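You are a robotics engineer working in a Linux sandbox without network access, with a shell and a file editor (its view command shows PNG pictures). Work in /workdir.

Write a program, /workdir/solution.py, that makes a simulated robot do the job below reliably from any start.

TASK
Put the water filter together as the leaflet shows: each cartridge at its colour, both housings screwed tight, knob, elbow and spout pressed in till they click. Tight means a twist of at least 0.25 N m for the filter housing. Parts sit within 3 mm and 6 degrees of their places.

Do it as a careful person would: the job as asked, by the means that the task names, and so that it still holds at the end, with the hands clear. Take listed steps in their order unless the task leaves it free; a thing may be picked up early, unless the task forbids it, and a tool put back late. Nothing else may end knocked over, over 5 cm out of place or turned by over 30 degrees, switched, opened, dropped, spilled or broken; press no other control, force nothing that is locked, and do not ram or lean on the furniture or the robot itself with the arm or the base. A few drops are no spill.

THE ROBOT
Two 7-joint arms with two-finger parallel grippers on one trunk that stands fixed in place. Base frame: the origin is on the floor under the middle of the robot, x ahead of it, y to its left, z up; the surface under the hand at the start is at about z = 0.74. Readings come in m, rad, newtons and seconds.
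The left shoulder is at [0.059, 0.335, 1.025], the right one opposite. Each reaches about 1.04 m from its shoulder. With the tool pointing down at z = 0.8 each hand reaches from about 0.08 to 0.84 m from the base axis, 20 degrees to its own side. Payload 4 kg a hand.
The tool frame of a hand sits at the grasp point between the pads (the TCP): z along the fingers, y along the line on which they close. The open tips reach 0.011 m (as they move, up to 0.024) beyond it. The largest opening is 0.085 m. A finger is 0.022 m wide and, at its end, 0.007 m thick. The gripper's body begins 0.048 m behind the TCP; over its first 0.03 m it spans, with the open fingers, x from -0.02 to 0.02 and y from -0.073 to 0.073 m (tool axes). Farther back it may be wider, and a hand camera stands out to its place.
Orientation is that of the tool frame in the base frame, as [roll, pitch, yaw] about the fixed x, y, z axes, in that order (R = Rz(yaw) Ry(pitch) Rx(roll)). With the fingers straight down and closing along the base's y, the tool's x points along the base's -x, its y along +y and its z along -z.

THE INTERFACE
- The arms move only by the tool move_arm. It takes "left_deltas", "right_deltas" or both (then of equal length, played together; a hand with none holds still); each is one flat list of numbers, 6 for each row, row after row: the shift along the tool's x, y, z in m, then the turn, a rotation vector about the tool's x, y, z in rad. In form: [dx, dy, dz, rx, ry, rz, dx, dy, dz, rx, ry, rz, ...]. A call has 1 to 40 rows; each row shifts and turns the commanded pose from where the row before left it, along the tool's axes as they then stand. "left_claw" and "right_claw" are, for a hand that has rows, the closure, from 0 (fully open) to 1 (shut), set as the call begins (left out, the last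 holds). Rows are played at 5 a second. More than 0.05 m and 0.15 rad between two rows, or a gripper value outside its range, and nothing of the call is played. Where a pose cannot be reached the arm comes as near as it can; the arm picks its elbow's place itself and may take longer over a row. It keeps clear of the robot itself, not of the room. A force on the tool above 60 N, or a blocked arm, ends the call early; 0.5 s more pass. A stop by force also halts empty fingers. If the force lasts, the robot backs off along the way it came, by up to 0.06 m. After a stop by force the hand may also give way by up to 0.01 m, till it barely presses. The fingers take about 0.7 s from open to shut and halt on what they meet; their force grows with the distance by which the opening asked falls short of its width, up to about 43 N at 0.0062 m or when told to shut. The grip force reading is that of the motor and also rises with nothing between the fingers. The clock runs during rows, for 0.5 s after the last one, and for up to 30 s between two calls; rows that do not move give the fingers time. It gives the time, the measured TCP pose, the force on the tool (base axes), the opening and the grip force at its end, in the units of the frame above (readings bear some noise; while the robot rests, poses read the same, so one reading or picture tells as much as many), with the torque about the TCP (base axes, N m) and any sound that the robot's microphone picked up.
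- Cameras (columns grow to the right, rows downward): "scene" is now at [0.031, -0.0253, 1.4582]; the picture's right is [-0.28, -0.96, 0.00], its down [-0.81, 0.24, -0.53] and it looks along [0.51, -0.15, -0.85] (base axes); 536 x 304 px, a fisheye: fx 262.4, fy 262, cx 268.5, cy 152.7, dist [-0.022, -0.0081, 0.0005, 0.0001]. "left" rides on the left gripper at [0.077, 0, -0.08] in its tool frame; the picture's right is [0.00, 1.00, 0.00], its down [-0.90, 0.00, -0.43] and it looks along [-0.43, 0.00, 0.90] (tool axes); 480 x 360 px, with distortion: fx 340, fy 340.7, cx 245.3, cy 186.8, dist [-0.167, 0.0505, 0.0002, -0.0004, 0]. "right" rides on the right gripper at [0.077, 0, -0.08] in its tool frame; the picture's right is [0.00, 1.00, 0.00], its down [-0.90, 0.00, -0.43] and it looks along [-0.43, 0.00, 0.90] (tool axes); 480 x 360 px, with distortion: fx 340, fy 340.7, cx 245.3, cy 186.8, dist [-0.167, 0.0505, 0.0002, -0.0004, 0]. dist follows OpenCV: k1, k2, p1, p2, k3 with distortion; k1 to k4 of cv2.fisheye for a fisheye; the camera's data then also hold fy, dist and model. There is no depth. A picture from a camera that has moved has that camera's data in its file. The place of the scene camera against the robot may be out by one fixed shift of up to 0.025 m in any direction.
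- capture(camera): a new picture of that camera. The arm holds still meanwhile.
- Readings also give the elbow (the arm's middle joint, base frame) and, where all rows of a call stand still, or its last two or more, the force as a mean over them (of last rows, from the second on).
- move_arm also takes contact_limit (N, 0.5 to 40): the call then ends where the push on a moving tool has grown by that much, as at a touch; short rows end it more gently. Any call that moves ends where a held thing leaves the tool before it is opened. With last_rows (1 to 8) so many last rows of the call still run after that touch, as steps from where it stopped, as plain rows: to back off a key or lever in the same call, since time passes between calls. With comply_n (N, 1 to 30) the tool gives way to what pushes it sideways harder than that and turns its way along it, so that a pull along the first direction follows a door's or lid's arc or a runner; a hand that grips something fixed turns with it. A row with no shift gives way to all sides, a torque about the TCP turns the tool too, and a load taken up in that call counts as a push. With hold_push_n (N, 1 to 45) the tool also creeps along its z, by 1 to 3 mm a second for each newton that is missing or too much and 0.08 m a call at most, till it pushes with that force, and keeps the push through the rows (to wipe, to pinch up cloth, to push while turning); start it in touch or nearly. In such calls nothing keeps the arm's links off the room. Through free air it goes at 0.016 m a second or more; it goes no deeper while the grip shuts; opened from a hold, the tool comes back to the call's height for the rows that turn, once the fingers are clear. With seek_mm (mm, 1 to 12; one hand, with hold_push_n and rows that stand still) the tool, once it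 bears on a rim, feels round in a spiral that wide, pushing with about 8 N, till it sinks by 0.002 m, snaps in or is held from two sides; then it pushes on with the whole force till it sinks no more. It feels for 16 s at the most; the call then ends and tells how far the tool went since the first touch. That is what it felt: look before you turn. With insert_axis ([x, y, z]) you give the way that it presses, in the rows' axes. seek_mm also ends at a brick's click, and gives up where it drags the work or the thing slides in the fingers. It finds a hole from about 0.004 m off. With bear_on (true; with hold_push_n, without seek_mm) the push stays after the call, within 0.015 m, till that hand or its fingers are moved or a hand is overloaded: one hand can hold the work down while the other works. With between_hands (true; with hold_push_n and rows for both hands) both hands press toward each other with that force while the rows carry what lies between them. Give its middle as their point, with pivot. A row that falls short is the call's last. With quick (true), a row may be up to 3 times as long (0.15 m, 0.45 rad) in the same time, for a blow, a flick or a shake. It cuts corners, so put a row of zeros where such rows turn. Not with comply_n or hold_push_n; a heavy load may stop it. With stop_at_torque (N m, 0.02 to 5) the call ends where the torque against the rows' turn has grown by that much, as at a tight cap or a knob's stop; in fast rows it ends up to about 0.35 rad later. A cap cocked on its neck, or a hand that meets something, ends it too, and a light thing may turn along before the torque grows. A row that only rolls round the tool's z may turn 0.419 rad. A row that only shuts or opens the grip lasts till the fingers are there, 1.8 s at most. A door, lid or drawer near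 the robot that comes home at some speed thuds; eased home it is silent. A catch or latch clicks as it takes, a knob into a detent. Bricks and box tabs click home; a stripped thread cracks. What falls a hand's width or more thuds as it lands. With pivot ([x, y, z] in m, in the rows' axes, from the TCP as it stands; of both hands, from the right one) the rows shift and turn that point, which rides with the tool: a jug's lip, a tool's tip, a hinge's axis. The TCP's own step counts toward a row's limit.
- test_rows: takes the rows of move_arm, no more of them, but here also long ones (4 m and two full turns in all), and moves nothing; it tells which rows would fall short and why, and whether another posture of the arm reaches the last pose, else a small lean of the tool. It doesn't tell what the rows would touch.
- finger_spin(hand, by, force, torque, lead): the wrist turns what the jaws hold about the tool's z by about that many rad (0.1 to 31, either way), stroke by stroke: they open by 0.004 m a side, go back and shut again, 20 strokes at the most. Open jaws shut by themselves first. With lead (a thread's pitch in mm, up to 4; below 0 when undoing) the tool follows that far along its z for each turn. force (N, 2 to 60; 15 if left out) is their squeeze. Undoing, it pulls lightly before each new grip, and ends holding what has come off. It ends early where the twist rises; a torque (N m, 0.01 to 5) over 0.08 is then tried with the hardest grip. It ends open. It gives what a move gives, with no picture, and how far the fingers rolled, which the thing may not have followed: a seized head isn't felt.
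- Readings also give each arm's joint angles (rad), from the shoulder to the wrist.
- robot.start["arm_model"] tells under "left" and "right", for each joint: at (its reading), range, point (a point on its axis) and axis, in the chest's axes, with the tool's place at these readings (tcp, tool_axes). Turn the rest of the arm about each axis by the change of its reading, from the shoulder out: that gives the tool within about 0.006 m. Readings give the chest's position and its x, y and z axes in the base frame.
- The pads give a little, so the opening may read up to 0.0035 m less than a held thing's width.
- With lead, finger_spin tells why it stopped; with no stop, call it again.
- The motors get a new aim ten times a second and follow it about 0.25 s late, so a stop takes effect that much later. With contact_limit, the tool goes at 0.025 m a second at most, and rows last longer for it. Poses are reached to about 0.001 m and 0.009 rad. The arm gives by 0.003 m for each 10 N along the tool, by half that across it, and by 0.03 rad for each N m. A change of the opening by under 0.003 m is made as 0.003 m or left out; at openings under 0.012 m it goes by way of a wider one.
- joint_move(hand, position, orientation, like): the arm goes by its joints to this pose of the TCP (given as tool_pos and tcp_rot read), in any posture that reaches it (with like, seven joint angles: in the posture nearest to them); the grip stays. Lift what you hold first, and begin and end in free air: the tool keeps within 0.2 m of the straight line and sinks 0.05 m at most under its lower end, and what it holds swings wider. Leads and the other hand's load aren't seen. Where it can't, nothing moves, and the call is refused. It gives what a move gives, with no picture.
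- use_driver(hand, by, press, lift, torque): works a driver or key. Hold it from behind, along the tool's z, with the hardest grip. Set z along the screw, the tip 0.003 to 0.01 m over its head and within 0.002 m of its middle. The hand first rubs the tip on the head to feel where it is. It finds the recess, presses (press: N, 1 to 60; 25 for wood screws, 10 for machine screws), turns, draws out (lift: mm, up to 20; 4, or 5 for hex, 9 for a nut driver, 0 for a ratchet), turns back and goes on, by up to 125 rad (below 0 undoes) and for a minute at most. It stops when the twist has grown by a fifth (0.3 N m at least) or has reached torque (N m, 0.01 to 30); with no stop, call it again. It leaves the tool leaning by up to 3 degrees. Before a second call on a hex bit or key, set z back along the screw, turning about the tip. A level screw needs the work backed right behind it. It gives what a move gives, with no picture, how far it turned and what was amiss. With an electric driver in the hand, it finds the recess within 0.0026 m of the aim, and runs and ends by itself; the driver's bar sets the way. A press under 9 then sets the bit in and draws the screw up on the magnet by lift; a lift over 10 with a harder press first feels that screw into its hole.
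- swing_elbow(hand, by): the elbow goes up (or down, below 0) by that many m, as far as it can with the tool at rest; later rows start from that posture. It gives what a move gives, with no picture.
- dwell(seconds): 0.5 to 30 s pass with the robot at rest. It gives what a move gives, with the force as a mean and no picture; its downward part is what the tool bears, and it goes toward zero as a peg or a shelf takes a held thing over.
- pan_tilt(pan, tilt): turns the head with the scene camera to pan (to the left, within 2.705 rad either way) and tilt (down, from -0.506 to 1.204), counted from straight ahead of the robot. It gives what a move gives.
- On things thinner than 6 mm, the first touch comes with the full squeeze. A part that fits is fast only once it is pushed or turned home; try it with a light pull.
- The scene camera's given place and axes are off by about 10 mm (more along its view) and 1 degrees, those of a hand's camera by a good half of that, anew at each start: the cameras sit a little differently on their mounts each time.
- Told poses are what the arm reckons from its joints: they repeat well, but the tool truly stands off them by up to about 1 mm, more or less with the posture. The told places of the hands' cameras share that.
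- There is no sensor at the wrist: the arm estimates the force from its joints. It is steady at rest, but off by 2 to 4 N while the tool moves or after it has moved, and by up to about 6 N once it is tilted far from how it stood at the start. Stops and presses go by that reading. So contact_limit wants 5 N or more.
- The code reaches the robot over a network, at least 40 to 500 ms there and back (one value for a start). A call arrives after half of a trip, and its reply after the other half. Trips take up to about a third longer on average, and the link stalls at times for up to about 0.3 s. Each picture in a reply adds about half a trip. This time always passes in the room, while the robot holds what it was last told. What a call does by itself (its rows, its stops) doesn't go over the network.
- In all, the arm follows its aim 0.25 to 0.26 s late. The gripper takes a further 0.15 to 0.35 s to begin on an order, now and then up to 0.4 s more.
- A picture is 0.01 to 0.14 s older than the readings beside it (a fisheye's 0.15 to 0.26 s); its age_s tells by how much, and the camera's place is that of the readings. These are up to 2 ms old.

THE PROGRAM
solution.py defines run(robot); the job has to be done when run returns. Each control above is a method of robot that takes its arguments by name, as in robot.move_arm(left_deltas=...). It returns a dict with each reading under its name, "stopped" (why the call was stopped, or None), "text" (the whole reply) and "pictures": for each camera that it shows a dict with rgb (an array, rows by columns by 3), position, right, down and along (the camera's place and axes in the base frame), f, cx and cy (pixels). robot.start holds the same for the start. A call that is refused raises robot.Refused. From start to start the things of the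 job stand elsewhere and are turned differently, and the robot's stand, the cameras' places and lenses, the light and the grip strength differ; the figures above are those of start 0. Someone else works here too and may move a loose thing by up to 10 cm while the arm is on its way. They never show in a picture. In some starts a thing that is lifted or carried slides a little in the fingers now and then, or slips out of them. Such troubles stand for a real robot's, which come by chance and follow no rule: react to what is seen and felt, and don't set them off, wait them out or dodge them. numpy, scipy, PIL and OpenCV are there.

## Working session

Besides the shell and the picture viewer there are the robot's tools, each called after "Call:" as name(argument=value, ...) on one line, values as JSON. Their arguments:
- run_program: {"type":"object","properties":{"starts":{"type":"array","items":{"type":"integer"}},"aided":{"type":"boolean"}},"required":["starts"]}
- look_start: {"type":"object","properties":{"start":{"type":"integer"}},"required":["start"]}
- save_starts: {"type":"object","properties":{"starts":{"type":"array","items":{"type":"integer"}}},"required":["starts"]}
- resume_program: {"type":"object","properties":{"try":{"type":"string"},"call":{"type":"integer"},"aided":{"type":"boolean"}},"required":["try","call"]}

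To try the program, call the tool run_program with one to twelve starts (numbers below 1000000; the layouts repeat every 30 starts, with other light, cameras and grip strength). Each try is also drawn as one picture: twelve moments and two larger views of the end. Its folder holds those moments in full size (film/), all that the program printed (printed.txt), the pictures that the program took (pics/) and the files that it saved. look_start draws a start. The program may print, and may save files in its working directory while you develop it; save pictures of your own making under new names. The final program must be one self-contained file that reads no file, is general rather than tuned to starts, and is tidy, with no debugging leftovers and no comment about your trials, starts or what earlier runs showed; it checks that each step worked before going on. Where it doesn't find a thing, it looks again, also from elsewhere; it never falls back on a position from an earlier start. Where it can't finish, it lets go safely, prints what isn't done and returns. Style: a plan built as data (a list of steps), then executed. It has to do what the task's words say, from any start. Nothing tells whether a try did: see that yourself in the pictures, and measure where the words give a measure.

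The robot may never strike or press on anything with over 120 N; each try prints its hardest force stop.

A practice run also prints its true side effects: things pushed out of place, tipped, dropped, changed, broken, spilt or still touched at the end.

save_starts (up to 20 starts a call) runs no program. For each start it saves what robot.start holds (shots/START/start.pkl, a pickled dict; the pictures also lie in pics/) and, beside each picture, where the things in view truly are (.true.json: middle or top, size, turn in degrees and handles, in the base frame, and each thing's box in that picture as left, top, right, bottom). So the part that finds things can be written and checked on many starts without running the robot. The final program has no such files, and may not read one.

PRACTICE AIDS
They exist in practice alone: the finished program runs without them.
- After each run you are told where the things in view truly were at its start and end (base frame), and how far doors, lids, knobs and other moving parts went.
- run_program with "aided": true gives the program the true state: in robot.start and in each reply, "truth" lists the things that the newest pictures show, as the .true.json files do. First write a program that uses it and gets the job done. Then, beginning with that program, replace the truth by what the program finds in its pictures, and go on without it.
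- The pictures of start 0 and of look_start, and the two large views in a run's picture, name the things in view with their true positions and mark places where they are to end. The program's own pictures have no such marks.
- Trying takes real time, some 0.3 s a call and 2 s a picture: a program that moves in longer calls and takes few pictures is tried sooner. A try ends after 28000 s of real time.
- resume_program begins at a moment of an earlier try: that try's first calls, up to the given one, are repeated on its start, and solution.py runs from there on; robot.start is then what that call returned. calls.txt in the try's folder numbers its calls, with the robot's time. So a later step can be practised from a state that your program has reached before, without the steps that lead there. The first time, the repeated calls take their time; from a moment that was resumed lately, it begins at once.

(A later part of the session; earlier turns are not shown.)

```bash
cd /workdir; cat build.sh; wc -l src/*.py dev/*.py
```

```text
#!/bin/sh
cd /workdir
if [ -n "$1" ]; then cat src/*.py dev/spy.py $2 > solution.py; else cat src/*.py > solution.py; fi
python3 -c "import ast;ast.parse(open('solution.py').read())" && wc -l solution.py
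    10 src/00_head.py
    95 src/10_geometry.py
   167 src/20_solids.py
    51 src/30_things.py
    85 src/35_kinds.py
    89 src/40_arm.py
   204 src/50_view.py
   158 src/55_search.py
   153 src/57_scene.py
   225 src/60_motion.py
   209 src/62_grips.py
   148 src/70_lookout.py
   321 src/75_job.py
    42 src/80_plan.py
    31 dev/cal0.py
    42 dev/dims.py
     8 dev/dry.py
    67 dev/ds.py
    16 dev/e1.py
    46 dev/e2.py
    35 dev/e3.py
    13 dev/fz.py
    75 dev/geo.py
    43 dev/geo2.py
    12 dev/handchk.py
    36 dev/leaf.py
    13 dev/load.py
    41 dev/mock.py
    21 dev/ov.py
    12 dev/ov2.py
    40 dev/p1.py
    60 dev/p2.py
    54 dev/plib.py
     6 dev/show.py
    21 dev/t1.py
    25 dev/t2.py
    39 dev/t3.py
    18 dev/t4.py
     8 dev/tint.py
    42 dev/xlib.py
  2781 total
```

```bash
cd /workdir; cat src/00_head.py src/10_geometry.py src/20_solids.py src/30_things.py src/35_kinds.py
```

```text
"""Assembles the water filter as its leaflet shows."""
from collections import namedtuple
from copy import copy
from functools import cached_property
from itertools import compress, product

import cv2
import numpy as np
from scipy.spatial.transform import Rotation

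# ---------------------------------------------------------------- geometry

UP = np.array([0.0, 0.0, 1.0])


def unit(v):
    v = np.asarray(v, float)
    return v / np.maximum(np.linalg.norm(v, axis=-1, keepdims=True), 1e-12)


def rotation(vec):
    """Rotation matrices of rotation vectors, of any leading shape."""
    vec = np.asarray(vec, float)
    return Rotation.from_rotvec(vec.reshape(-1, 3)).as_matrix().reshape(vec.shape[:-1] + (3, 3))


def about(axis, angle):
    """Rotations about one axis, given as 0, 1 or 2."""
    return rotation(np.asarray(angle, float)[..., None] * np.eye(3)[axis])


def pose(R=None, p=(0.0, 0.0, 0.0)):
    R = np.eye(3) if R is None else np.asarray(R, float)
    p = np.asarray(p, float)
    T = np.zeros(np.broadcast_shapes(R.shape[:-2], p.shape[:-1]) + (4, 4))
    T[..., :3, :3], T[..., :3, 3], T[..., 3, 3] = R, p, 1.0
    return T


def inverse(T):
    R = np.swapaxes(T[..., :3, :3], -1, -2)
    return pose(R, -(R @ T[..., :3, 3:])[..., 0])


def apply(T, points):
    """Points (n, 3) carried by a pose or by a stack of poses."""
    return np.asarray(points, float) @ np.swapaxes(T[..., :3, :3], -1, -2) + T[..., None, :3, 3]


def place(T, point):
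    return T[..., :3, :3] @ np.asarray(point, float) + T[..., :3, 3]


def shifted(T, shift):
    """The pose moved along the base's axes."""
    return pose(T[..., :3, :3], T[..., :3, 3] + shift)


def backed(T, distance):
    """The pose drawn back along its own z."""
    return shifted(T, -distance * T[..., :3, 2])


def nudged(T, step, centre=(0.0, 0.0, 0.0)):
    """The pose after a shift and a turn (six numbers, own axes) about its own point centre."""
    step = np.asarray(step, float)
    R = rotation(step[..., 3:])
    return T @ pose(R, step[..., :3] + centre - R @ np.asarray(centre, float))


def difference(A, B, centre=(0.0, 0.0, 0.0)):
    """The step that nudges pose A to pose B."""
    D = inverse(A) @ B
    return np.r_[place(D, centre) - centre, Rotation.from_matrix(D[:3, :3]).as_rotvec()]


def frame(z, x=None):
    """Axes with this z, and with x as near to the given one as may be."""
    z = unit(z)
    x = np.eye(3)[np.argmin(np.abs(z), axis=-1)] if x is None else np.asarray(x, float)
    x = unit(x - z * np.sum(x * z, axis=-1, keepdims=True))
    return np.stack([x, np.cross(z, x), np.broadcast_to(z, x.shape)], axis=-1)


def angle_between(a, b):
    return np.arccos(np.clip(np.sum(unit(a) * unit(b), axis=-1), -1.0, 1.0))


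def wrapped(angle):
    return (angle + np.pi) % (2 * np.pi) - np.pi


def spread_out(points, most):
    """The numbers of so many points that lie far from each other."""
    out, gaps = [], np.linalg.norm(points - points.mean(axis=0), axis=1)
    while len(out) < min(most, len(points)):
        out.append(gaps.argmax())
        gaps = np.minimum(gaps if len(out) > 1 else np.inf, np.linalg.norm(points - points[out[-1]], axis=1))
    return out


def mm(*values):
    return np.array(values, float) / 1000.0


# ---------------------------------------------------------------- shapes

BLUE, ORANGE, RED, DARK, WHITE, PLEATS, STEEL, GLASS, WOOD, MAT, BLACK, CLOTH, TABLE, BORDER = range(14)
RIMS, LIMBS = 1, 2


def rod(a, b, radius, colour, bore=0.0, edges=RIMS | LIMBS):
    """A cylinder from a to b, in mm; edges tells which of its edges are sharp enough to fit."""
    a, b = mm(*a), mm(*b)
    size = np.r_[mm(radius, bore), np.linalg.norm(b - a) / 2]
    return [(pose(frame(b - a), (a + b) / 2), size, False, colour, edges)]


def post(x, y, low, high, radius, colour, **more):
    return rod((x, y, low), (x, y, high), radius, colour, **more)


def block(low, high, colour, edges=RIMS, T=np.eye(4)):
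    """A box between two corners, in mm."""
    low, high = mm(*low), mm(*high)
    return [(T @ pose(p=(low + high) / 2), np.abs(high - low) / 2, True, colour, edges)]


def bend(centre, u, v, radius, angles, thickness, colour):
    """A round tube bent along a circle in the plane of u and v, in mm."""
    half = 0.6 * radius * abs(angles[1] - angles[0])
    u, v, out = np.array(u), np.array(v), []
    for a in angles:
        p = centre + radius * (np.cos(a) * u + np.sin(a) * v)
        t = half * (np.cos(a) * v - np.sin(a) * u)
        out += rod(p - t, p + t, thickness / 2, colour, edges=LIMBS)
    return out


class Solids:
    """Cylinders (radius, bore, half length) and boxes (half sizes), each with a pose and a colour."""

    def __init__(self, items):
        self.items = list(items)
        self.T, self.size, self.box, self.colour, self.edges = (np.array(c) for c in zip(*self.items))
        self.half = np.where(self.box[:, None], self.size, self.size[:, [0, 0, 2]])
        self.extent = np.einsum("kij,kj->ki", np.abs(self.T[:, :3, :3]), self.half)

    def at(self, T):
        return [(T @ item[0], *item[1:]) for item in self.items]

    def along(self, a, b, radius):
        """The solids that may come within this radius of the line from a to b."""
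        offset, line = self.T[:, :3, 3] - a, b - a
        gap = offset - np.clip(offset @ line / (line @ line), 0, 1)[:, None] * line
        return list(compress(self.items, np.linalg.norm(gap, axis=1) < radius + np.linalg.norm(self.half, axis=1)))

    def local(self, points):
        R = self.T[:, :3, :3]
        turned = points @ R.transpose(1, 0, 2).reshape(3, -1)
        return turned.reshape(points.shape[:-1] + (len(R), 3)) - np.einsum("kji,kj->ki", R, self.T[:, :3, 3])

    def distance(self, points, within=0.1):
        """Signed distance from each point to the nearest solid, as far as it is within the given range."""
        flat = points.reshape(-1, 3).T.astype(np.float32)
        out = np.full(flat.shape[1], within, np.float32)
        for T, size, box, extent in zip(self.T.astype(np.float32), self.size, self.box, self.extent + within):
            offset = flat - T[:3, 3:]
            near = np.flatnonzero(np.all(np.abs(offset) < extent[:, None], axis=0))
            if not len(near):
                continue
            x, y, z = T[:3, :3].T @ offset[:, near]
            if box:
                gaps = [np.abs(x) - size[0], np.abs(y) - size[1], np.abs(z) - size[2]]
            else:
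                radius = np.hypot(x, y)
                gaps = [np.maximum(radius - size[0], (size[1] or -1.0) - radius), np.abs(z) - size[2]]
            outside = np.sqrt(sum(np.maximum(g, 0.0) ** 2 for g in gaps))
            out[near] = np.minimum(out[near], outside + np.minimum(np.max(gaps, axis=0), 0.0))
        return out.reshape(points.shape[:-1])

    def cast(self, eye, rays, shrink=0.0):
        """Distance along each unit ray to the first opaque solid, and that solid's colour."""
        o = self.local(eye)
        d = self.local(eye + rays) - o
        d = np.where(np.abs(d) < 1e-9, 1e-9, d)
        half = self.size - shrink
        a, b = (-half - o) / d, (half - o) / d
        near, far = np.minimum(a, b), np.maximum(a, b)
        slope = d[..., 0] ** 2 + d[..., 1] ** 2
        middle = -(o[:, 0] * d[..., 0] + o[:, 1] * d[..., 1]) / slope
        miss = o[:, 0] ** 2 + o[:, 1] ** 2 - middle ** 2 * slope
        chord = np.sqrt(np.maximum(half[:, 0] ** 2 - miss, 0.0) / slope)
        bore = np.where(self.size[:, 1] > 0, self.size[:, 1] + shrink, 0.0)
        hollow = np.sqrt(np.maximum(bore ** 2 - miss, 0.0) / slope)
        enter = np.maximum(near[..., 2], middle - chord)
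        enter = np.where(np.abs(enter - middle) < hollow, middle + hollow, enter)
        enter = np.where(self.box, near.max(axis=-1), enter)
        leave = np.where(self.box, far.min(axis=-1), np.minimum(far[..., 2], middle + chord))
        hit = (enter < leave) & (enter > 0) & (half[:, 2] > 0) & (self.colour != GLASS)
        enter = np.where(hit, enter, np.inf)
        first = enter.argmin(axis=-1)
        depth = enter[np.arange(len(rays)), first]
        return depth, np.where(np.isfinite(depth), self.colour[first], TABLE)

    def outline(self, eye, spacing):
        """Points, tangents and solid numbers along the edges that may show from the eye."""
        out = []

        def line(a, b):
            n = int(np.clip(np.linalg.norm(b - a) / spacing, 1, 40))
            return a + (np.arange(n)[:, None] + 0.5) / n * (b - a), np.tile(unit(b - a), (n, 1))

        def circle(radius, z):
            a = np.linspace(0, 2 * np.pi, int(max(2 * np.pi * radius / spacing, 10)), endpoint=False)
            return (np.c_[radius * np.cos(a), radius * np.sin(a), np.full(len(a), z)],
                    np.c_[-np.sin(a), np.cos(a), 0 * a])

        for k, ((T, size, box, _, edges), e) in enumerate(zip(self.items, self.local(eye))):
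            curves = []
            if box and edges:
                for axis, s, t in product(range(3), (-1, 1), (-1, 1)):
                    if size[axis] > spacing and (size[2] > 0.001 or np.roll([1, s, t], axis)[2] > 0):
                        curves.append(line(size * np.roll([-1, s, t], axis), size * np.roll([1, s, t], axis)))
            if not box and edges & RIMS:
                curves += [circle(r, z) for r in size[:2] if r > 0 for z in (-size[2], size[2])]
            if not box and edges & LIMBS and np.hypot(*e[:2]) > 1.05 * size[0]:
                for side in (-1, 1):
                    a = np.arctan2(e[1], e[0]) + side * np.arccos(size[0] / np.hypot(*e[:2]))
                    foot = size[0] * np.array([np.cos(a), np.sin(a), 0.0])
                    curves.append(line(foot - size[2] * UP, foot + size[2] * UP))
            out += [(apply(T, p), t @ T[:3, :3].T, np.full(len(p), k)) for p, t in curves]
        return (np.concatenate(c) for c in zip(*out))

    def contour(self, eyes):
        """A few points on the borders that the cylinders show to each of the eyes (n, 3)."""
        out, quarters = [], np.array([-0.75, -0.25, 0.25, 0.75])
        for (T, (radius, _, half), box, _, edges), e in zip(self.items, self.local(eyes).transpose(1, 2, 0)):
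            wide = np.arccos(np.minimum(radius / np.hypot(e[0], e[1]), 1.0))[:, None]
            near, spots = half * np.sign(e[2])[:, None], []
            if edges & LIMBS and half > 0.005:
                spots += [(side * wide, half * (quarters if half > 0.008 else 0 * near)) for side in (-1, 1)]
            if edges & RIMS and radius > 0.007 and not box:
                spots += [(np.arange(8) * np.pi / 4, near), (wide * quarters, -near)]
            for turn, z in spots:
                a, z = np.broadcast_arrays(np.arctan2(e[1], e[0])[:, None] + turn, z)
                out.append(apply(T, np.stack([radius * np.cos(a), radius * np.sin(a), z], axis=-1)))
        return np.concatenate(out, axis=1)

    def balls(self, spacing=0.007):
        """Balls that fill the solids from inside, as rows of x, y, z, radius and colour."""
        out = []
        for (T, size, box, colour, _), half in zip(self.items, self.half):
            radius = half.min() if box or not size[1] else min(size[2], (size[0] - size[1]) / 2)
            gap, half = max(spacing, radius), half - radius
            x, y, z = (np.linspace(-h, h, int(np.ceil(2 * h / gap - 0.2)) + 1) for h in half)
            turns = np.linspace(0, 2 * np.pi, int(2 * np.pi * half[0] / gap) + 1, endpoint=False)
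            across = product(x, y) if box else zip(half[0] * np.cos(turns), half[0] * np.sin(turns))
            out += [np.r_[place(T, (*p, h)), radius, colour] for p in across for h in z]
        return np.array(out)

    def rims(self, radius=0.002):
        """Small balls in the corners of the thick cylinders, which the others leave empty."""
        out = [np.r_[place(T, (np.cos(a), np.sin(a), z) * (half - radius)), radius, colour]
               for (T, size, box, colour, _), half in zip(self.items, self.half)
               if not box and not size[1] and half.min() > 0.008 for z in (-1, 1) for a in np.arange(14) * np.pi / 7]
        return np.reshape(out, (-1, 5))


def carried(T, balls):
    return np.c_[apply(T, balls[:, :3]), balls[:, 3:]]


# ---------------------------------------------------------------- the gripper

FULL_OPENING = 0.0852


def fingertip(width):
    """How far the tips reach beyond the TCP at this opening."""
    return np.sqrt(0.0575 ** 2 - (width / 2 - 0.0057) ** 2) - 0.0328


def pads(width):
    inner, tip, out = 500 * width, 1000 * fingertip(width), []
    for side in (-1, 1):
        a, b = side * inner, side * (inner + 6.5)
        out += block((-11, a, tip - 37.4), (11, b, tip - 5.7), BLACK)
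        out += block((-5.3, a, tip - 11.4), (5.3, b, tip), BLACK)
        out += [item for x in (-5.3, 5.3) for item in rod((x, a, tip - 5.7), (x, b, tip - 5.7), 5.7, BLACK)]
    return out


def hand_body(width):
    """All of the hand behind its pads: the fingers' links, the palm, the cameras and the wrist."""
    inner, tip = 500 * width, 1000 * fingertip(width)
    swing = 0.8 * (1 - width / FULL_OPENING)
    knuckle = 30.6 + 31.7 * np.cos(swing - 0.12), -83.5 + 31.7 * np.sin(swing - 0.12)
    out = []
    for side in (-1, 1):
        out += block((-7.5, side * (inner + 3), tip - 42), (7.5, side * (inner + 13), tip - 6), BLACK, 0)
        out += rod((0, side * (inner + 8), tip - 41), (0, side * (inner + 31), tip - 52), 9, BLACK, edges=0)
        out += rod((0, side * (inner + 24), tip - 44), (0, side * knuckle[0], knuckle[1] - 8), 9, BLACK, edges=0)
        for x in (-13, 13):
            out += rod((x, side * (inner + 7.5), tip - 38), (x, side * 13.2, -77.5), 7, BLACK, edges=0)
    out += block((-20, -42, -105), (20, 42, -62), BLACK, 0) + post(0, 0, -190, -78, 42, BLACK, edges=0)
    out += post(0, 0, -355, -125, 48, BLACK, edges=0) + block((30, -48, -172), (82, 48, -140), BLACK, 0)
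    out += block((-55, -20, -130), (-33, 20, -92), BLACK, 0) + rod((35, 0, -125), (78, 0, -102), 9, BLACK, edges=0)
    return out + block((-14, -21, -34), (14, 21, -3), BLACK, 0, pose(about(1, -0.445), mm(77, 0, -80)))


def pad_balls(width):
    return mm(*((x, side * (500 * width + 3.3), 1000 * fingertip(width) - back, 3.3, 1000 * BLACK)
                for side, x, back in product((-1, 1), (-6.7, 0, 6.7), (3.3, 10, 17, 25, 33))))


def hand_balls(width):
    return np.r_[pad_balls(width), Solids(hand_body(width)).balls()]


def hand_solids(T, width):
    return Solids(pads(width) + hand_body(width)).at(T)

# ---------------------------------------------------------------- the things (mm, z = 0 at each one's foot)

class Kind:
    """The shape of a thing, and the coloured balls that it is looked for by.

    A round thing looks the same however it is turned about its own z; a flat one can only stand upright.
    """

    def __init__(self, name, solids, tints=(), marks=None, round=True, flat=False, stem=0):
        self.name, self.shape, self.round, self.flat = name, Solids(solids), round, flat
        self.balls = self.shape.balls(0.04 if flat else 0.007)
        centres, extent = self.shape.T[:, :3, 3], self.shape.extent
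        self.middle = ((centres - extent).min(axis=0) + (centres + extent).max(axis=0)) / 2
        probes = Solids(marks).balls(0.022 if flat else 0.012) if marks else self.balls[np.isin(self.balls[:, 4], tints)]
        self.probes = probes if flat else probes[spread_out(probes[:, :3], 18)]
        self.heart = self.probes[:, :3].mean(axis=0)
        self.stem = stem / 1000
        self.balls = np.r_[self.balls, self.shape.rims()]
        self.bearing = self.balls[self.balls[:, 2] > self.stem]
        self.drawn = not self.shape.box.all()


def lines(points, radius, colour):
    return [item for a, b in zip(points, points[1:]) for item in rod(a, b, radius, colour)]


def oblong(x, y, z):
    return [(x, y, z), (-x, y, z), (-x, -y, z), (x, -y, z), (x, y, z)]


TABLE_HEIGHT = 0.74
BOSSES = {"pleated": (-45, 12), "resin": (45, 12)}
STANDS = (190, -115), (185, -35)
INLET, OUTLET, VALVE = (-105, 12), (105, 20), (105, -28)
DECK, BOARD_TOP = 44, 12

BASE = Kind("filter base",
            block((-125, -50, BOARD_TOP), (125, 50, DECK), WHITE, 0)
            + block((19, -43, DECK - 14), (71, -25, DECK + 0.2), ORANGE)
            + [item for x, y in BOSSES.values() for item in post(x, y, DECK, 56, 21, DARK)
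               + post(x, y, 56, 76, 4.75, DARK, edges=LIMBS)]
            + post(*INLET, DECK, 60, 10.8, BLUE) + post(*OUTLET, DECK, 60, 11, STEEL)
            + post(*VALVE, DECK, 50, 9, STEEL) + post(*VALVE, 50, 63, 3.5, STEEL, edges=LIMBS),
            marks=[item for x, y in BOSSES.values() for item in post(x, y, 28, 68, 18, DARK)]
            + post(*INLET, 43, 61, 8, BLUE) + rod((22, -34, DECK), (68, -34, DECK), 3, ORANGE)
            + lines([(-45, -34, DECK), (-105, -30, DECK)], 6, WHITE), round=False, flat=True)
BOARD = Kind("parts board",
             block((-300, -160, 0), (300, 120, 11), WOOD, 0) + block((-300, -160, 11), (300, 120, 11.5), MAT)
             + [block((x - 13.3, y - 13.3, 11), (x + 13.3, y + 13.3, 28), WOOD)[0] for x, y in STANDS]
             + [block((x - 28.4, -115.8, 11), (x + 28.4, -104.2, 19), WOOD)[0] for x in (-255, -170)], (WOOD,),
             round=False, flat=True)
LEAFLET_FACE = pose(about(0, -np.pi / 6))
LEAFLET = Kind("leaflet", block((-211, 0, 0), (211, 55, 305), WHITE, 0, LEAFLET_FACE)
               + block((-211, 110, 0), (211, 197, 200), WHITE, 0),
               marks=Solids(lines([(-201, 0, 276), (-201, 0, 12), (201, 0, 12), (201, 0, 276)], 0.3, BLACK)
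                            + lines([(-121, 0, 276), (-121, 0, 12)], 0.3, BLACK)
                            + lines([(-40, 0, 276), (-40, 0, 12)], 0.3, BLACK)
                            + lines([(-201, 0, 144), (80, 0, 144), (80, 0, 12)], 0.3, BLACK)
                            + lines([(-140, 0, 130), (-132, 0, 130), (-136, 0, 136)], 3, BLUE)
                            + lines([(-5, 0, 65), (37, 0, 63)], 2, BLUE)
                            + lines([(146, 0, 55), (160, 0, 55)], 2, ORANGE)).at(LEAFLET_FACE), round=False, flat=True)
TRAY = Kind("tray", block((-107, -142, 0), (107, 142, 28), WOOD, 0) + block((-115, -150, 28), (115, 150, 29.5), WOOD)
            + block((-85, -110, 30), (85, 110, 120), CLOTH, 0),
            marks=lines(oblong(105, 135, 28), 1, WOOD) + lines(oblong(126, 161, 28), 1, TABLE)
            + lines(oblong(15, 15, 50), 10, CLOTH), round=False, flat=True)
SEAL = Kind("sealing ring", post(0, 0, 0, 4, 25.75, RED, bore=21.6), (RED,))
PLEATED = Kind("pleated cartridge",
               post(0, 0, 0, 79, 16.8, PLEATS, edges=LIMBS) + post(0, 0, 79, 82, 17, WHITE)
               + post(0, 0, 82, 92, 4.7, WHITE),
               marks=post(0, 0, 5, 70, 12, PLEATS) + post(0, 0, 76, 84, 14, WHITE) + post(0, 0, 84, 92, 4, WHITE))
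RESIN = Kind("resin cartridge", post(0, 0, 0, 82, 16.7, ORANGE) + post(0, 0, 82, 92, 4.6, ORANGE), (ORANGE,))
CENTRER = Kind("centring ring", post(0, 0, 0, 7, 20.9, DARK, bore=5), (DARK,))
HOUSING = Kind("filter housing",
               post(0, 0, 0, 23.5, 26.3, BLUE, bore=22) + post(0, 0, 23.5, 111, 24.4, GLASS), (BLUE,))
KNOB = Kind("valve knob", post(0, 0, 0, 18, 12.4, BLUE), (BLUE,))
ELBOW = Kind("inlet elbow",
             post(0, 0, 0, 14, 4.6, BLUE) + post(0, 0, 14, 28.5, 8.6, BLUE) + post(0, 0, 28.5, 42.5, 7.3, BLUE)
             + rod((0, 0, 36.8), (-24.5, 0, 36.8), 4.7, BLUE), (BLUE,), round=False, stem=14)
SPOUT = Kind("swan neck spout",
             post(0, 0, 0, 14, 4.6, STEEL) + post(0, 0, 14, 28.5, 8.7, STEEL)
             + post(0, 0, 28.5, 98.5, 3.9, STEEL, edges=LIMBS) + post(48, 0, 87, 98.5, 3.9, STEEL)
             + bend((24, 0, 98.5), (-1, 0, 0), (0, 0, 1), 24, (np.arange(8) + 0.5) * np.pi / 8, 7.8, STEEL),
             (STEEL,), round=False, stem=14)
```

```bash
cd /workdir; cat src/40_arm.py src/50_view.py
```

```text
# ---------------------------------------------------------------- the arms' kinematics

class Arm:
    """Kinematics of one arm: a ball shoulder, an elbow and a ball wrist, with small offsets."""

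    def __init__(self, model, chest):
        self.low, self.high = np.array(model["range"]).T
        self.points, self.axes = apply(chest, model["point"]), unit(model["axis"]) @ chest[:3, :3].T
        x, _, z = model["tool_axes"]
        self.tool = chest @ pose(frame(z, x), model["tcp"])
        links = self.links(-np.array(model["at"]))
        self.points = np.array([place(T, p) for T, p in zip(links, self.points)])
        self.axes = np.array([T[:3, :3] @ a for T, a in zip(links, self.axes)])
        self.tool = links[-1] @ self.tool
        self.signs = np.sign(self.axes[np.arange(7), [2, 1, 2, 1, 2, 1, 2]])
        self.shoulder = np.r_[self.points[0, :2], self.points[1, 2]]
        self.upper, self.fore = np.diff(self.points[[1, 3, 5], 2])
        self.hand = self.tool[2, 3] - self.points[5, 2]

    def links(self, q):
        """How each link is displaced from the model's posture at the joint angles q."""
        T, out = np.eye(4), []
        for i in range(7):
            R = rotation(q[..., i, None] * self.axes[i])
            T = T @ pose(R, self.points[i] - R @ self.points[i])
            out.append(T)
        return out

    def forward(self, q):
        """Tool pose, elbow and wrist at the joint angles q."""
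        links = self.links(np.asarray(q, float))
        return links[6] @ self.tool, place(links[3], self.points[3]), place(links[5], self.points[5])

    def sketch(self, T, swivel=0.0):
        """Joint angles, elbow, wrist and spare reach for tool poses, the offsets left out."""
        wrist = T[..., :3, 3] - self.hand * T[..., :3, 2]
        line = wrist - self.shoulder
        span = np.linalg.norm(line, axis=-1)
        spare = self.upper + self.fore - span
        span = np.minimum(span, self.upper + self.fore - 1e-4)
        line = unit(line)
        across = unit(np.cross(UP, line))
        lift = np.cos(swivel) * np.cross(line, across) + np.sin(swivel) * across
        along = (self.upper ** 2 - self.fore ** 2 + span ** 2) / (2 * span)
        height = np.sqrt(np.maximum(self.upper ** 2 - along ** 2, 1e-8))
        elbow = self.shoulder + along[..., None] * line + height[..., None] * lift
        bend = angle_between(elbow - self.shoulder, wrist - elbow)
        upper = frame(elbow - self.shoulder, wrist - elbow)
        rest = np.swapaxes(upper @ about(1, bend), -1, -2) @ T[..., :3, :3] @ self.tool[:3, :3].T
        q = np.stack([*self.ball(upper), bend, *self.ball(rest)], axis=-1) * self.signs
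        return q, elbow, wrist, spare

    @staticmethod
    def ball(R):
        return (np.arctan2(R[..., 1, 2], R[..., 0, 2]), np.arccos(np.clip(R[..., 2, 2], -1, 1)),
                np.arctan2(R[..., 2, 1], -R[..., 2, 0]))

    @staticmethod
    def flipped(q, joint):
        """The same posture with the ball joint that begins at this joint turned the other way."""
        q = q.copy()
        q[..., [joint, joint + 2]] = wrapped(q[..., [joint, joint + 2]] + np.pi)
        q[..., joint + 1] *= -1
        return q

    def margin(self, q):
        """Distance to the nearest joint end, the elbow's stretch left out."""
        room = np.minimum(q - self.low, self.high - q)
        room[..., 3] = self.high[3] - q[..., 3]
        return room.min(axis=-1)

    def solve(self, T, q):
        """The joint angles near q that reach the pose T, or None."""
        q = np.array(q, float)
        for _ in range(25):
            links = self.links(q)
            tool = links[6] @ self.tool
            error = np.r_[T[:3, 3] - tool[:3, 3],
                          0.3 * Rotation.from_matrix(T[:3, :3] @ tool[:3, :3].T).as_rotvec()]
            if np.abs(error).max() < 3e-4:
                return q
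            axes = np.array([L[:3, :3] @ a for L, a in zip(links, self.axes)])
            levers = tool[:3, 3] - np.array([place(L, p) for L, p in zip(links, self.points)])
            J = np.vstack([np.cross(axes, levers).T, 0.3 * axes.T])
            step = J.T @ np.linalg.solve(J @ J.T + 1e-4 * np.eye(6), error)
            q = np.clip(q + step * min(1.0, 0.3 / np.abs(step).max()), self.low, self.high)
        return None


# ---------------------------------------------------------------- pictures

# A weighting of red, green and blue that is higher on each colour than on what lies around it.
EDGE_CUES = {BLUE: (-1.0, 0.0, 1.0), ORANGE: (1.0, 0.0, -1.0), RED: (1.0, -1.0, 0.0), WOOD: (1.0, 0.0, -1.0),
             DARK: (-0.33, -0.34, -0.33), BLACK: (-0.33, -0.34, -0.33), WHITE: (0.33, 0.34, 0.33),
             MAT: (-1.0, 0.2, 0.3)}
NO_CONTRAST = {BLUE: (), ORANGE: (WOOD, RED), RED: (ORANGE,), WOOD: (ORANGE, RED), DARK: (BLACK, PLEATS, STEEL),
               BLACK: (DARK, PLEATS, STEEL), WHITE: (TABLE, STEEL), MAT: (DARK, BLACK, BLUE, PLEATS, STEEL)}


def sample(image, pixels):
    """The image's values at pixels (n, m, 2), interpolated."""
    return cv2.remap(image, pixels.astype(np.float32), None, cv2.INTER_LINEAR, borderMode=cv2.BORDER_REPLICATE)


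class Camera:
    """A lens, and the error of its mount as far as it has been measured."""

    def __init__(self, picture):
        self.focal = np.array([picture["f"], picture["fy"]])
        self.centre = np.array([picture["cx"], picture["cy"]])
        self.dist, self.fisheye = np.array(picture["dist"], float), picture["model"] == "fisheye"
        self.shape = picture["rgb"].shape[:2]
        self.correction = np.eye(4)

    def project(self, p):
        """Pixels of points in the camera's frame; those out of its field land far outside."""
        z = np.maximum(p[..., 2], 1e-4)
        x, y = p[..., 0] / z, p[..., 1] / z
        r2 = x * x + y * y
        if self.fisheye:
            r = np.sqrt(r2) + 1e-9
            t = np.arctan(r)
            gain = t * np.polyval(np.r_[self.dist[::-1], 1.0], t * t) / r
            x, y = x * gain, y * gain
        else:
            k1, k2, p1, p2, k3 = self.dist
            r2 = np.minimum(r2, 1.6)
            gain = 1 + r2 * (k1 + r2 * (k2 + r2 * k3))
            x, y = (x * gain + 2 * p1 * x * y + p2 * (r2 + 2 * x * x),
                    y * gain + 2 * p2 * x * y + p1 * (r2 + 2 * y * y))
        pixels = np.stack([x, y], axis=-1) * self.focal + self.centre
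        return np.where(p[..., 2:] > 0.01, np.clip(pixels, -2000, 2000), -2000.0)

    def rays(self, pixels):
        K = np.array([[self.focal[0], 0, self.centre[0]], [0, self.focal[1], self.centre[1]], [0, 0, 1]])
        undistort = cv2.fisheye.undistortPoints if self.fisheye else cv2.undistortPoints
        flat = undistort(np.asarray(pixels, float).reshape(-1, 1, 2), K, self.dist)[:, 0]
        return unit(np.c_[flat, np.ones(len(flat))])

    def inside(self, pixels, border=0):
        return np.all((pixels >= border) & (pixels <= np.array(self.shape[::-1]) - 1 - border), axis=-1)


class View:
    """One picture, with the place that it was taken from and the hands that may hide part of it."""

    def __init__(self, camera, picture, tool=None, hands=()):
        self.camera, self.tool, self.hands = camera, tool, list(hands)
        axes = np.column_stack([picture["right"], picture["down"], picture["along"]])
        self.told = pose(Rotation.from_matrix(axes).as_matrix(), picture["position"])
        self.rgb = cv2.GaussianBlur(picture["rgb"].astype(np.float32), (0, 0), 0.6)

    @cached_property
    def maps(self):
        """For each colour, how many pixels deep in it each pixel lies; under BORDER, minus the way to a border."""
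        grey = self.rgb.mean(axis=2)
        plain = np.ptp(self.rgb, axis=2) < 0.3 * grey + 5
        rgb = self.rgb / self.rgb[plain & (grey >= np.percentile(grey[plain], 70))].mean(axis=0)
        light = rgb.mean(axis=2)
        r, g, b = np.moveaxis(rgb / (3 * light[..., None] + 0.1), 2, 0)
        plain = (r - b < 0.09) & (b - r < 0.07)
        span = int(np.clip(0.03 * self.camera.focal[0] / (self.eye[2] - TABLE_HEIGHT), 15, 60)) | 1
        around = cv2.medianBlur(np.clip(160 * light[::4, ::4], 1, 255).astype(np.uint8), span) / 160
        contrast = light / cv2.resize(around, light.shape[::-1])
        grain = cv2.blur(np.abs(light - cv2.blur(light, (5, 5))), (7, 7)) / (light + 0.1)
        mottled = plain & ((grain > 1.2 * np.median(grain) + 0.008) | (np.abs(contrast - 1) > 0.12))
        smooth = np.clip(200 * np.sqrt(cv2.GaussianBlur(rgb, (0, 0), 0.8)), 0, 255).astype(np.uint8)
        masks = {BLUE: (b - r > 0.09) & (b - g > 0.05), ORANGE: (r - b > 0.22) & (g - b > 0.07),
                 RED: (r - g > 0.13) & (g - b < 0.085), CLOTH: (g - r > 0.13) & (b - g < 0.05),
                 WOOD: (r - b > 0.055) & (r - b < 0.24), TABLE: np.abs(r - b) < 0.055,
                 DARK: plain & (contrast < 0.83) & (light < 0.6), WHITE: plain & (contrast > 1.12) & (light > 0.7),
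                 BLACK: plain & (light < 0.93 * cv2.morphologyEx(light, cv2.MORPH_CLOSE, np.ones((7, 7)))),
                 PLEATS: mottled, STEEL: mottled, BORDER: cv2.Canny(smooth, 10, 22, L2gradient=True) > 0}
        maps = np.zeros((BORDER + 1,) + light.shape, np.int8)
        for colour, mask in masks.items():
            within, without = (cv2.distanceTransform(m.astype(np.uint8), cv2.DIST_L2, 3) for m in (mask, ~mask))
            maps[colour] = np.clip(np.rint(within - without), -127, 127)
        return maps

    def shows(self, point):
        """Whether a point lies in the picture and is not hidden by a hand."""
        pixel = self.project(point)
        return bool(self.camera.inside(pixel, 8)) and not self.fingers[int(pixel[1]), int(pixel[0])]

    @cached_property
    def fingers(self):
        return self.cover(self.hands)

    def cover(self, solids):
        """The pixels that these solids take up."""
        mask, things = np.zeros(self.camera.shape, np.uint8), Solids(solids)
        a = np.arange(12) * np.pi / 6
        drum = np.array([(np.cos(t), np.sin(t), z) for t in a for z in (-1, 0, 1)])
        crate = np.array(list(product((-1, -0.5, 0, 0.5, 1), repeat=3)))
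        for T, half, box, colour in zip(things.T, things.half, things.box, things.colour):
            pixels = self.project(apply(T, (crate if box else drum) * (half + 0.001)))
            pixels = pixels[self.camera.inside(pixels, -300)]
            if len(pixels) > 2 and colour != GLASS:
                cv2.fillConvexPoly(mask, cv2.convexHull(np.rint(pixels).astype(np.int32)), 1)
        return mask > 0

    @property
    def pose(self):
        return self.told @ self.camera.correction

    @property
    def eye(self):
        return self.pose[:3, 3]

    def project(self, points):
        return self.camera.project((points - self.eye) @ self.pose[:3, :3])

    def rays(self, pixels):
        return self.camera.rays(pixels) @ self.pose[:3, :3].T

    def edges(self, shape, T, others):
        """The visible colour borders of a shape at T: points (own frame), pixels, outward normals, solids."""
        eye = self.eye
        pixel = np.linalg.norm(T[:3, 3] - eye) / self.camera.focal[0]
        own, tangents, solid = shape.outline(place(inverse(T), eye), max(4 * pixel, 0.0015))
        keep = self.camera.inside(self.project(apply(T, own)), 4)
        own, tangents, solid = own[keep], tangents[keep] @ T[:3, :3].T, solid[keep]
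        if not len(own):
            return own, own[:, :2], own[:, :2], solid
        points, colour = apply(T, own), shape.colour[solid]
        middle = points.mean(axis=0)
        around = Solids(others + self.hands).along(eye, 1.5 * middle - 0.5 * eye, np.ptp(points, axis=0).max())
        world = Solids(shape.at(T) + around)
        rays, depth = unit(points - eye), np.linalg.norm(points - eye, axis=1)
        side = np.cross(tangents, rays)
        keep = (world.cast(eye, rays, 0.0003)[0] > depth) & (np.linalg.norm(side, axis=1) > 0.25)
        side = unit(side)
        plus, minus = (world.cast(eye, unit(rays + s * side / self.camera.focal[0]))[1] for s in (1.3, -1.3))
        keep &= ((plus == colour) != (minus == colour)) | (colour == GLASS)
        beyond = np.where(plus == colour, minus, plus)
        keep &= np.array([b not in NO_CONTRAST.get(c, ()) for c, b in zip(colour, beyond)])
        pixels = self.project(points)
        outward = self.project(points + 1e-4 * side * np.where(plus == colour, -1, 1)[:, None]) - pixels
        normals = unit(self.project(points + 1e-4 * tangents) - pixels) @ np.array([[0, 1], [-1, 0]])
        normals *= np.sign(np.sum(normals * outward, axis=1))[:, None]
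        return own[keep], pixels[keep], normals[keep], solid[keep]

    def nearest_steps(self, pixels, normals, colours, reach):
        """For each edge point, how far along its normal the picture steps in colour, and how strongly."""
        offsets = np.arange(-reach - 1.5, reach + 1.51, 0.5)
        line = pixels[:, None] + offsets[:, None] * normals[:, None]
        along = normals[:, None, ::-1] * [1, -1]
        profile = sum(sample(self.rgb, line + s * along) for s in (-1, 0, 1)) / 3
        fall = profile[:, :-4] - profile[:, 4:]
        cues = np.array([EDGE_CUES.get(c, (0, 0, 0)) for c in colours], float)
        signed = np.einsum("nmc,nc->nm", fall, cues)
        strength = np.where(cues.any(axis=1)[:, None], signed, np.linalg.norm(fall, axis=2) / 1.7)
        before, here, after, offsets = strength[:, :-2], strength[:, 1:-1], strength[:, 2:], offsets[3:-3]
        peaks = np.where((here >= before) & (here > after), np.maximum(here, 0), 0)
        best = np.argmax(np.sqrt(peaks) * np.exp(-0.5 * (offsets / reach) ** 2), axis=1)
        a, b, c, peak = (v[np.arange(len(best)), best] for v in (before, here, after, peaks))
        return offsets[best] + np.clip(0.25 * (a - c) / np.minimum(a - 2 * b + c, -1e-6), -0.25, 0.25), peak


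class Match:
    """A shape's edges in one view, each paired with the colour step that lies nearest in the picture."""

    def __init__(self, view, shape, T, others, reach):
        self.view = view
        self.points, pixels, self.normals, self.solid = view.edges(shape, T, others)
        self.colours = shape.colour[self.solid]
        self.offsets = strength = np.zeros(0)
        if len(pixels):
            self.offsets, strength = view.nearest_steps(pixels, self.normals, self.colours, reach)
        self.targets = pixels + self.offsets[:, None] * self.normals
        self.sure = np.clip((strength - 3.0) / 9.0, 0.0, 1.0)
        self.trust = np.where(np.isin(self.colours, (GLASS, PLEATS, STEEL)), 0.4, 1.0)
        self.weights = self.sure * self.trust * min(1.0, 6.0 / np.sqrt(len(pixels) + 1))

    def residuals(self, T, camera_pose=None):
        camera_pose = self.view.pose if camera_pose is None else camera_pose
        pixels = self.view.camera.project(apply(inverse(camera_pose) @ T, self.points))
        return np.sum((pixels - self.targets) * self.normals, axis=1)


def least_squares(residuals, weights, x, spread, tolerance, rounds=4):
    """Robust fit of the numbers x, which are expected within spread of zero; tolerance in pixels."""
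    x, spread = np.array(x, float), np.asarray(spread, float)
    r = residuals(x)
    J = np.column_stack([(residuals(x + 1e-5 * e) - r) / 1e-5 for e in np.eye(len(x))])
    start = x.copy()
    for _ in range(rounds):
        now = r + J @ (x - start)
        w = weights / (1 + (now / tolerance) ** 2) ** 2 / 0.5 ** 2
        x -= np.linalg.solve(J.T @ (J * w[:, None]) + np.diag(spread ** -2.0), J.T @ (w * now) + x / spread ** 2)
    return x
```

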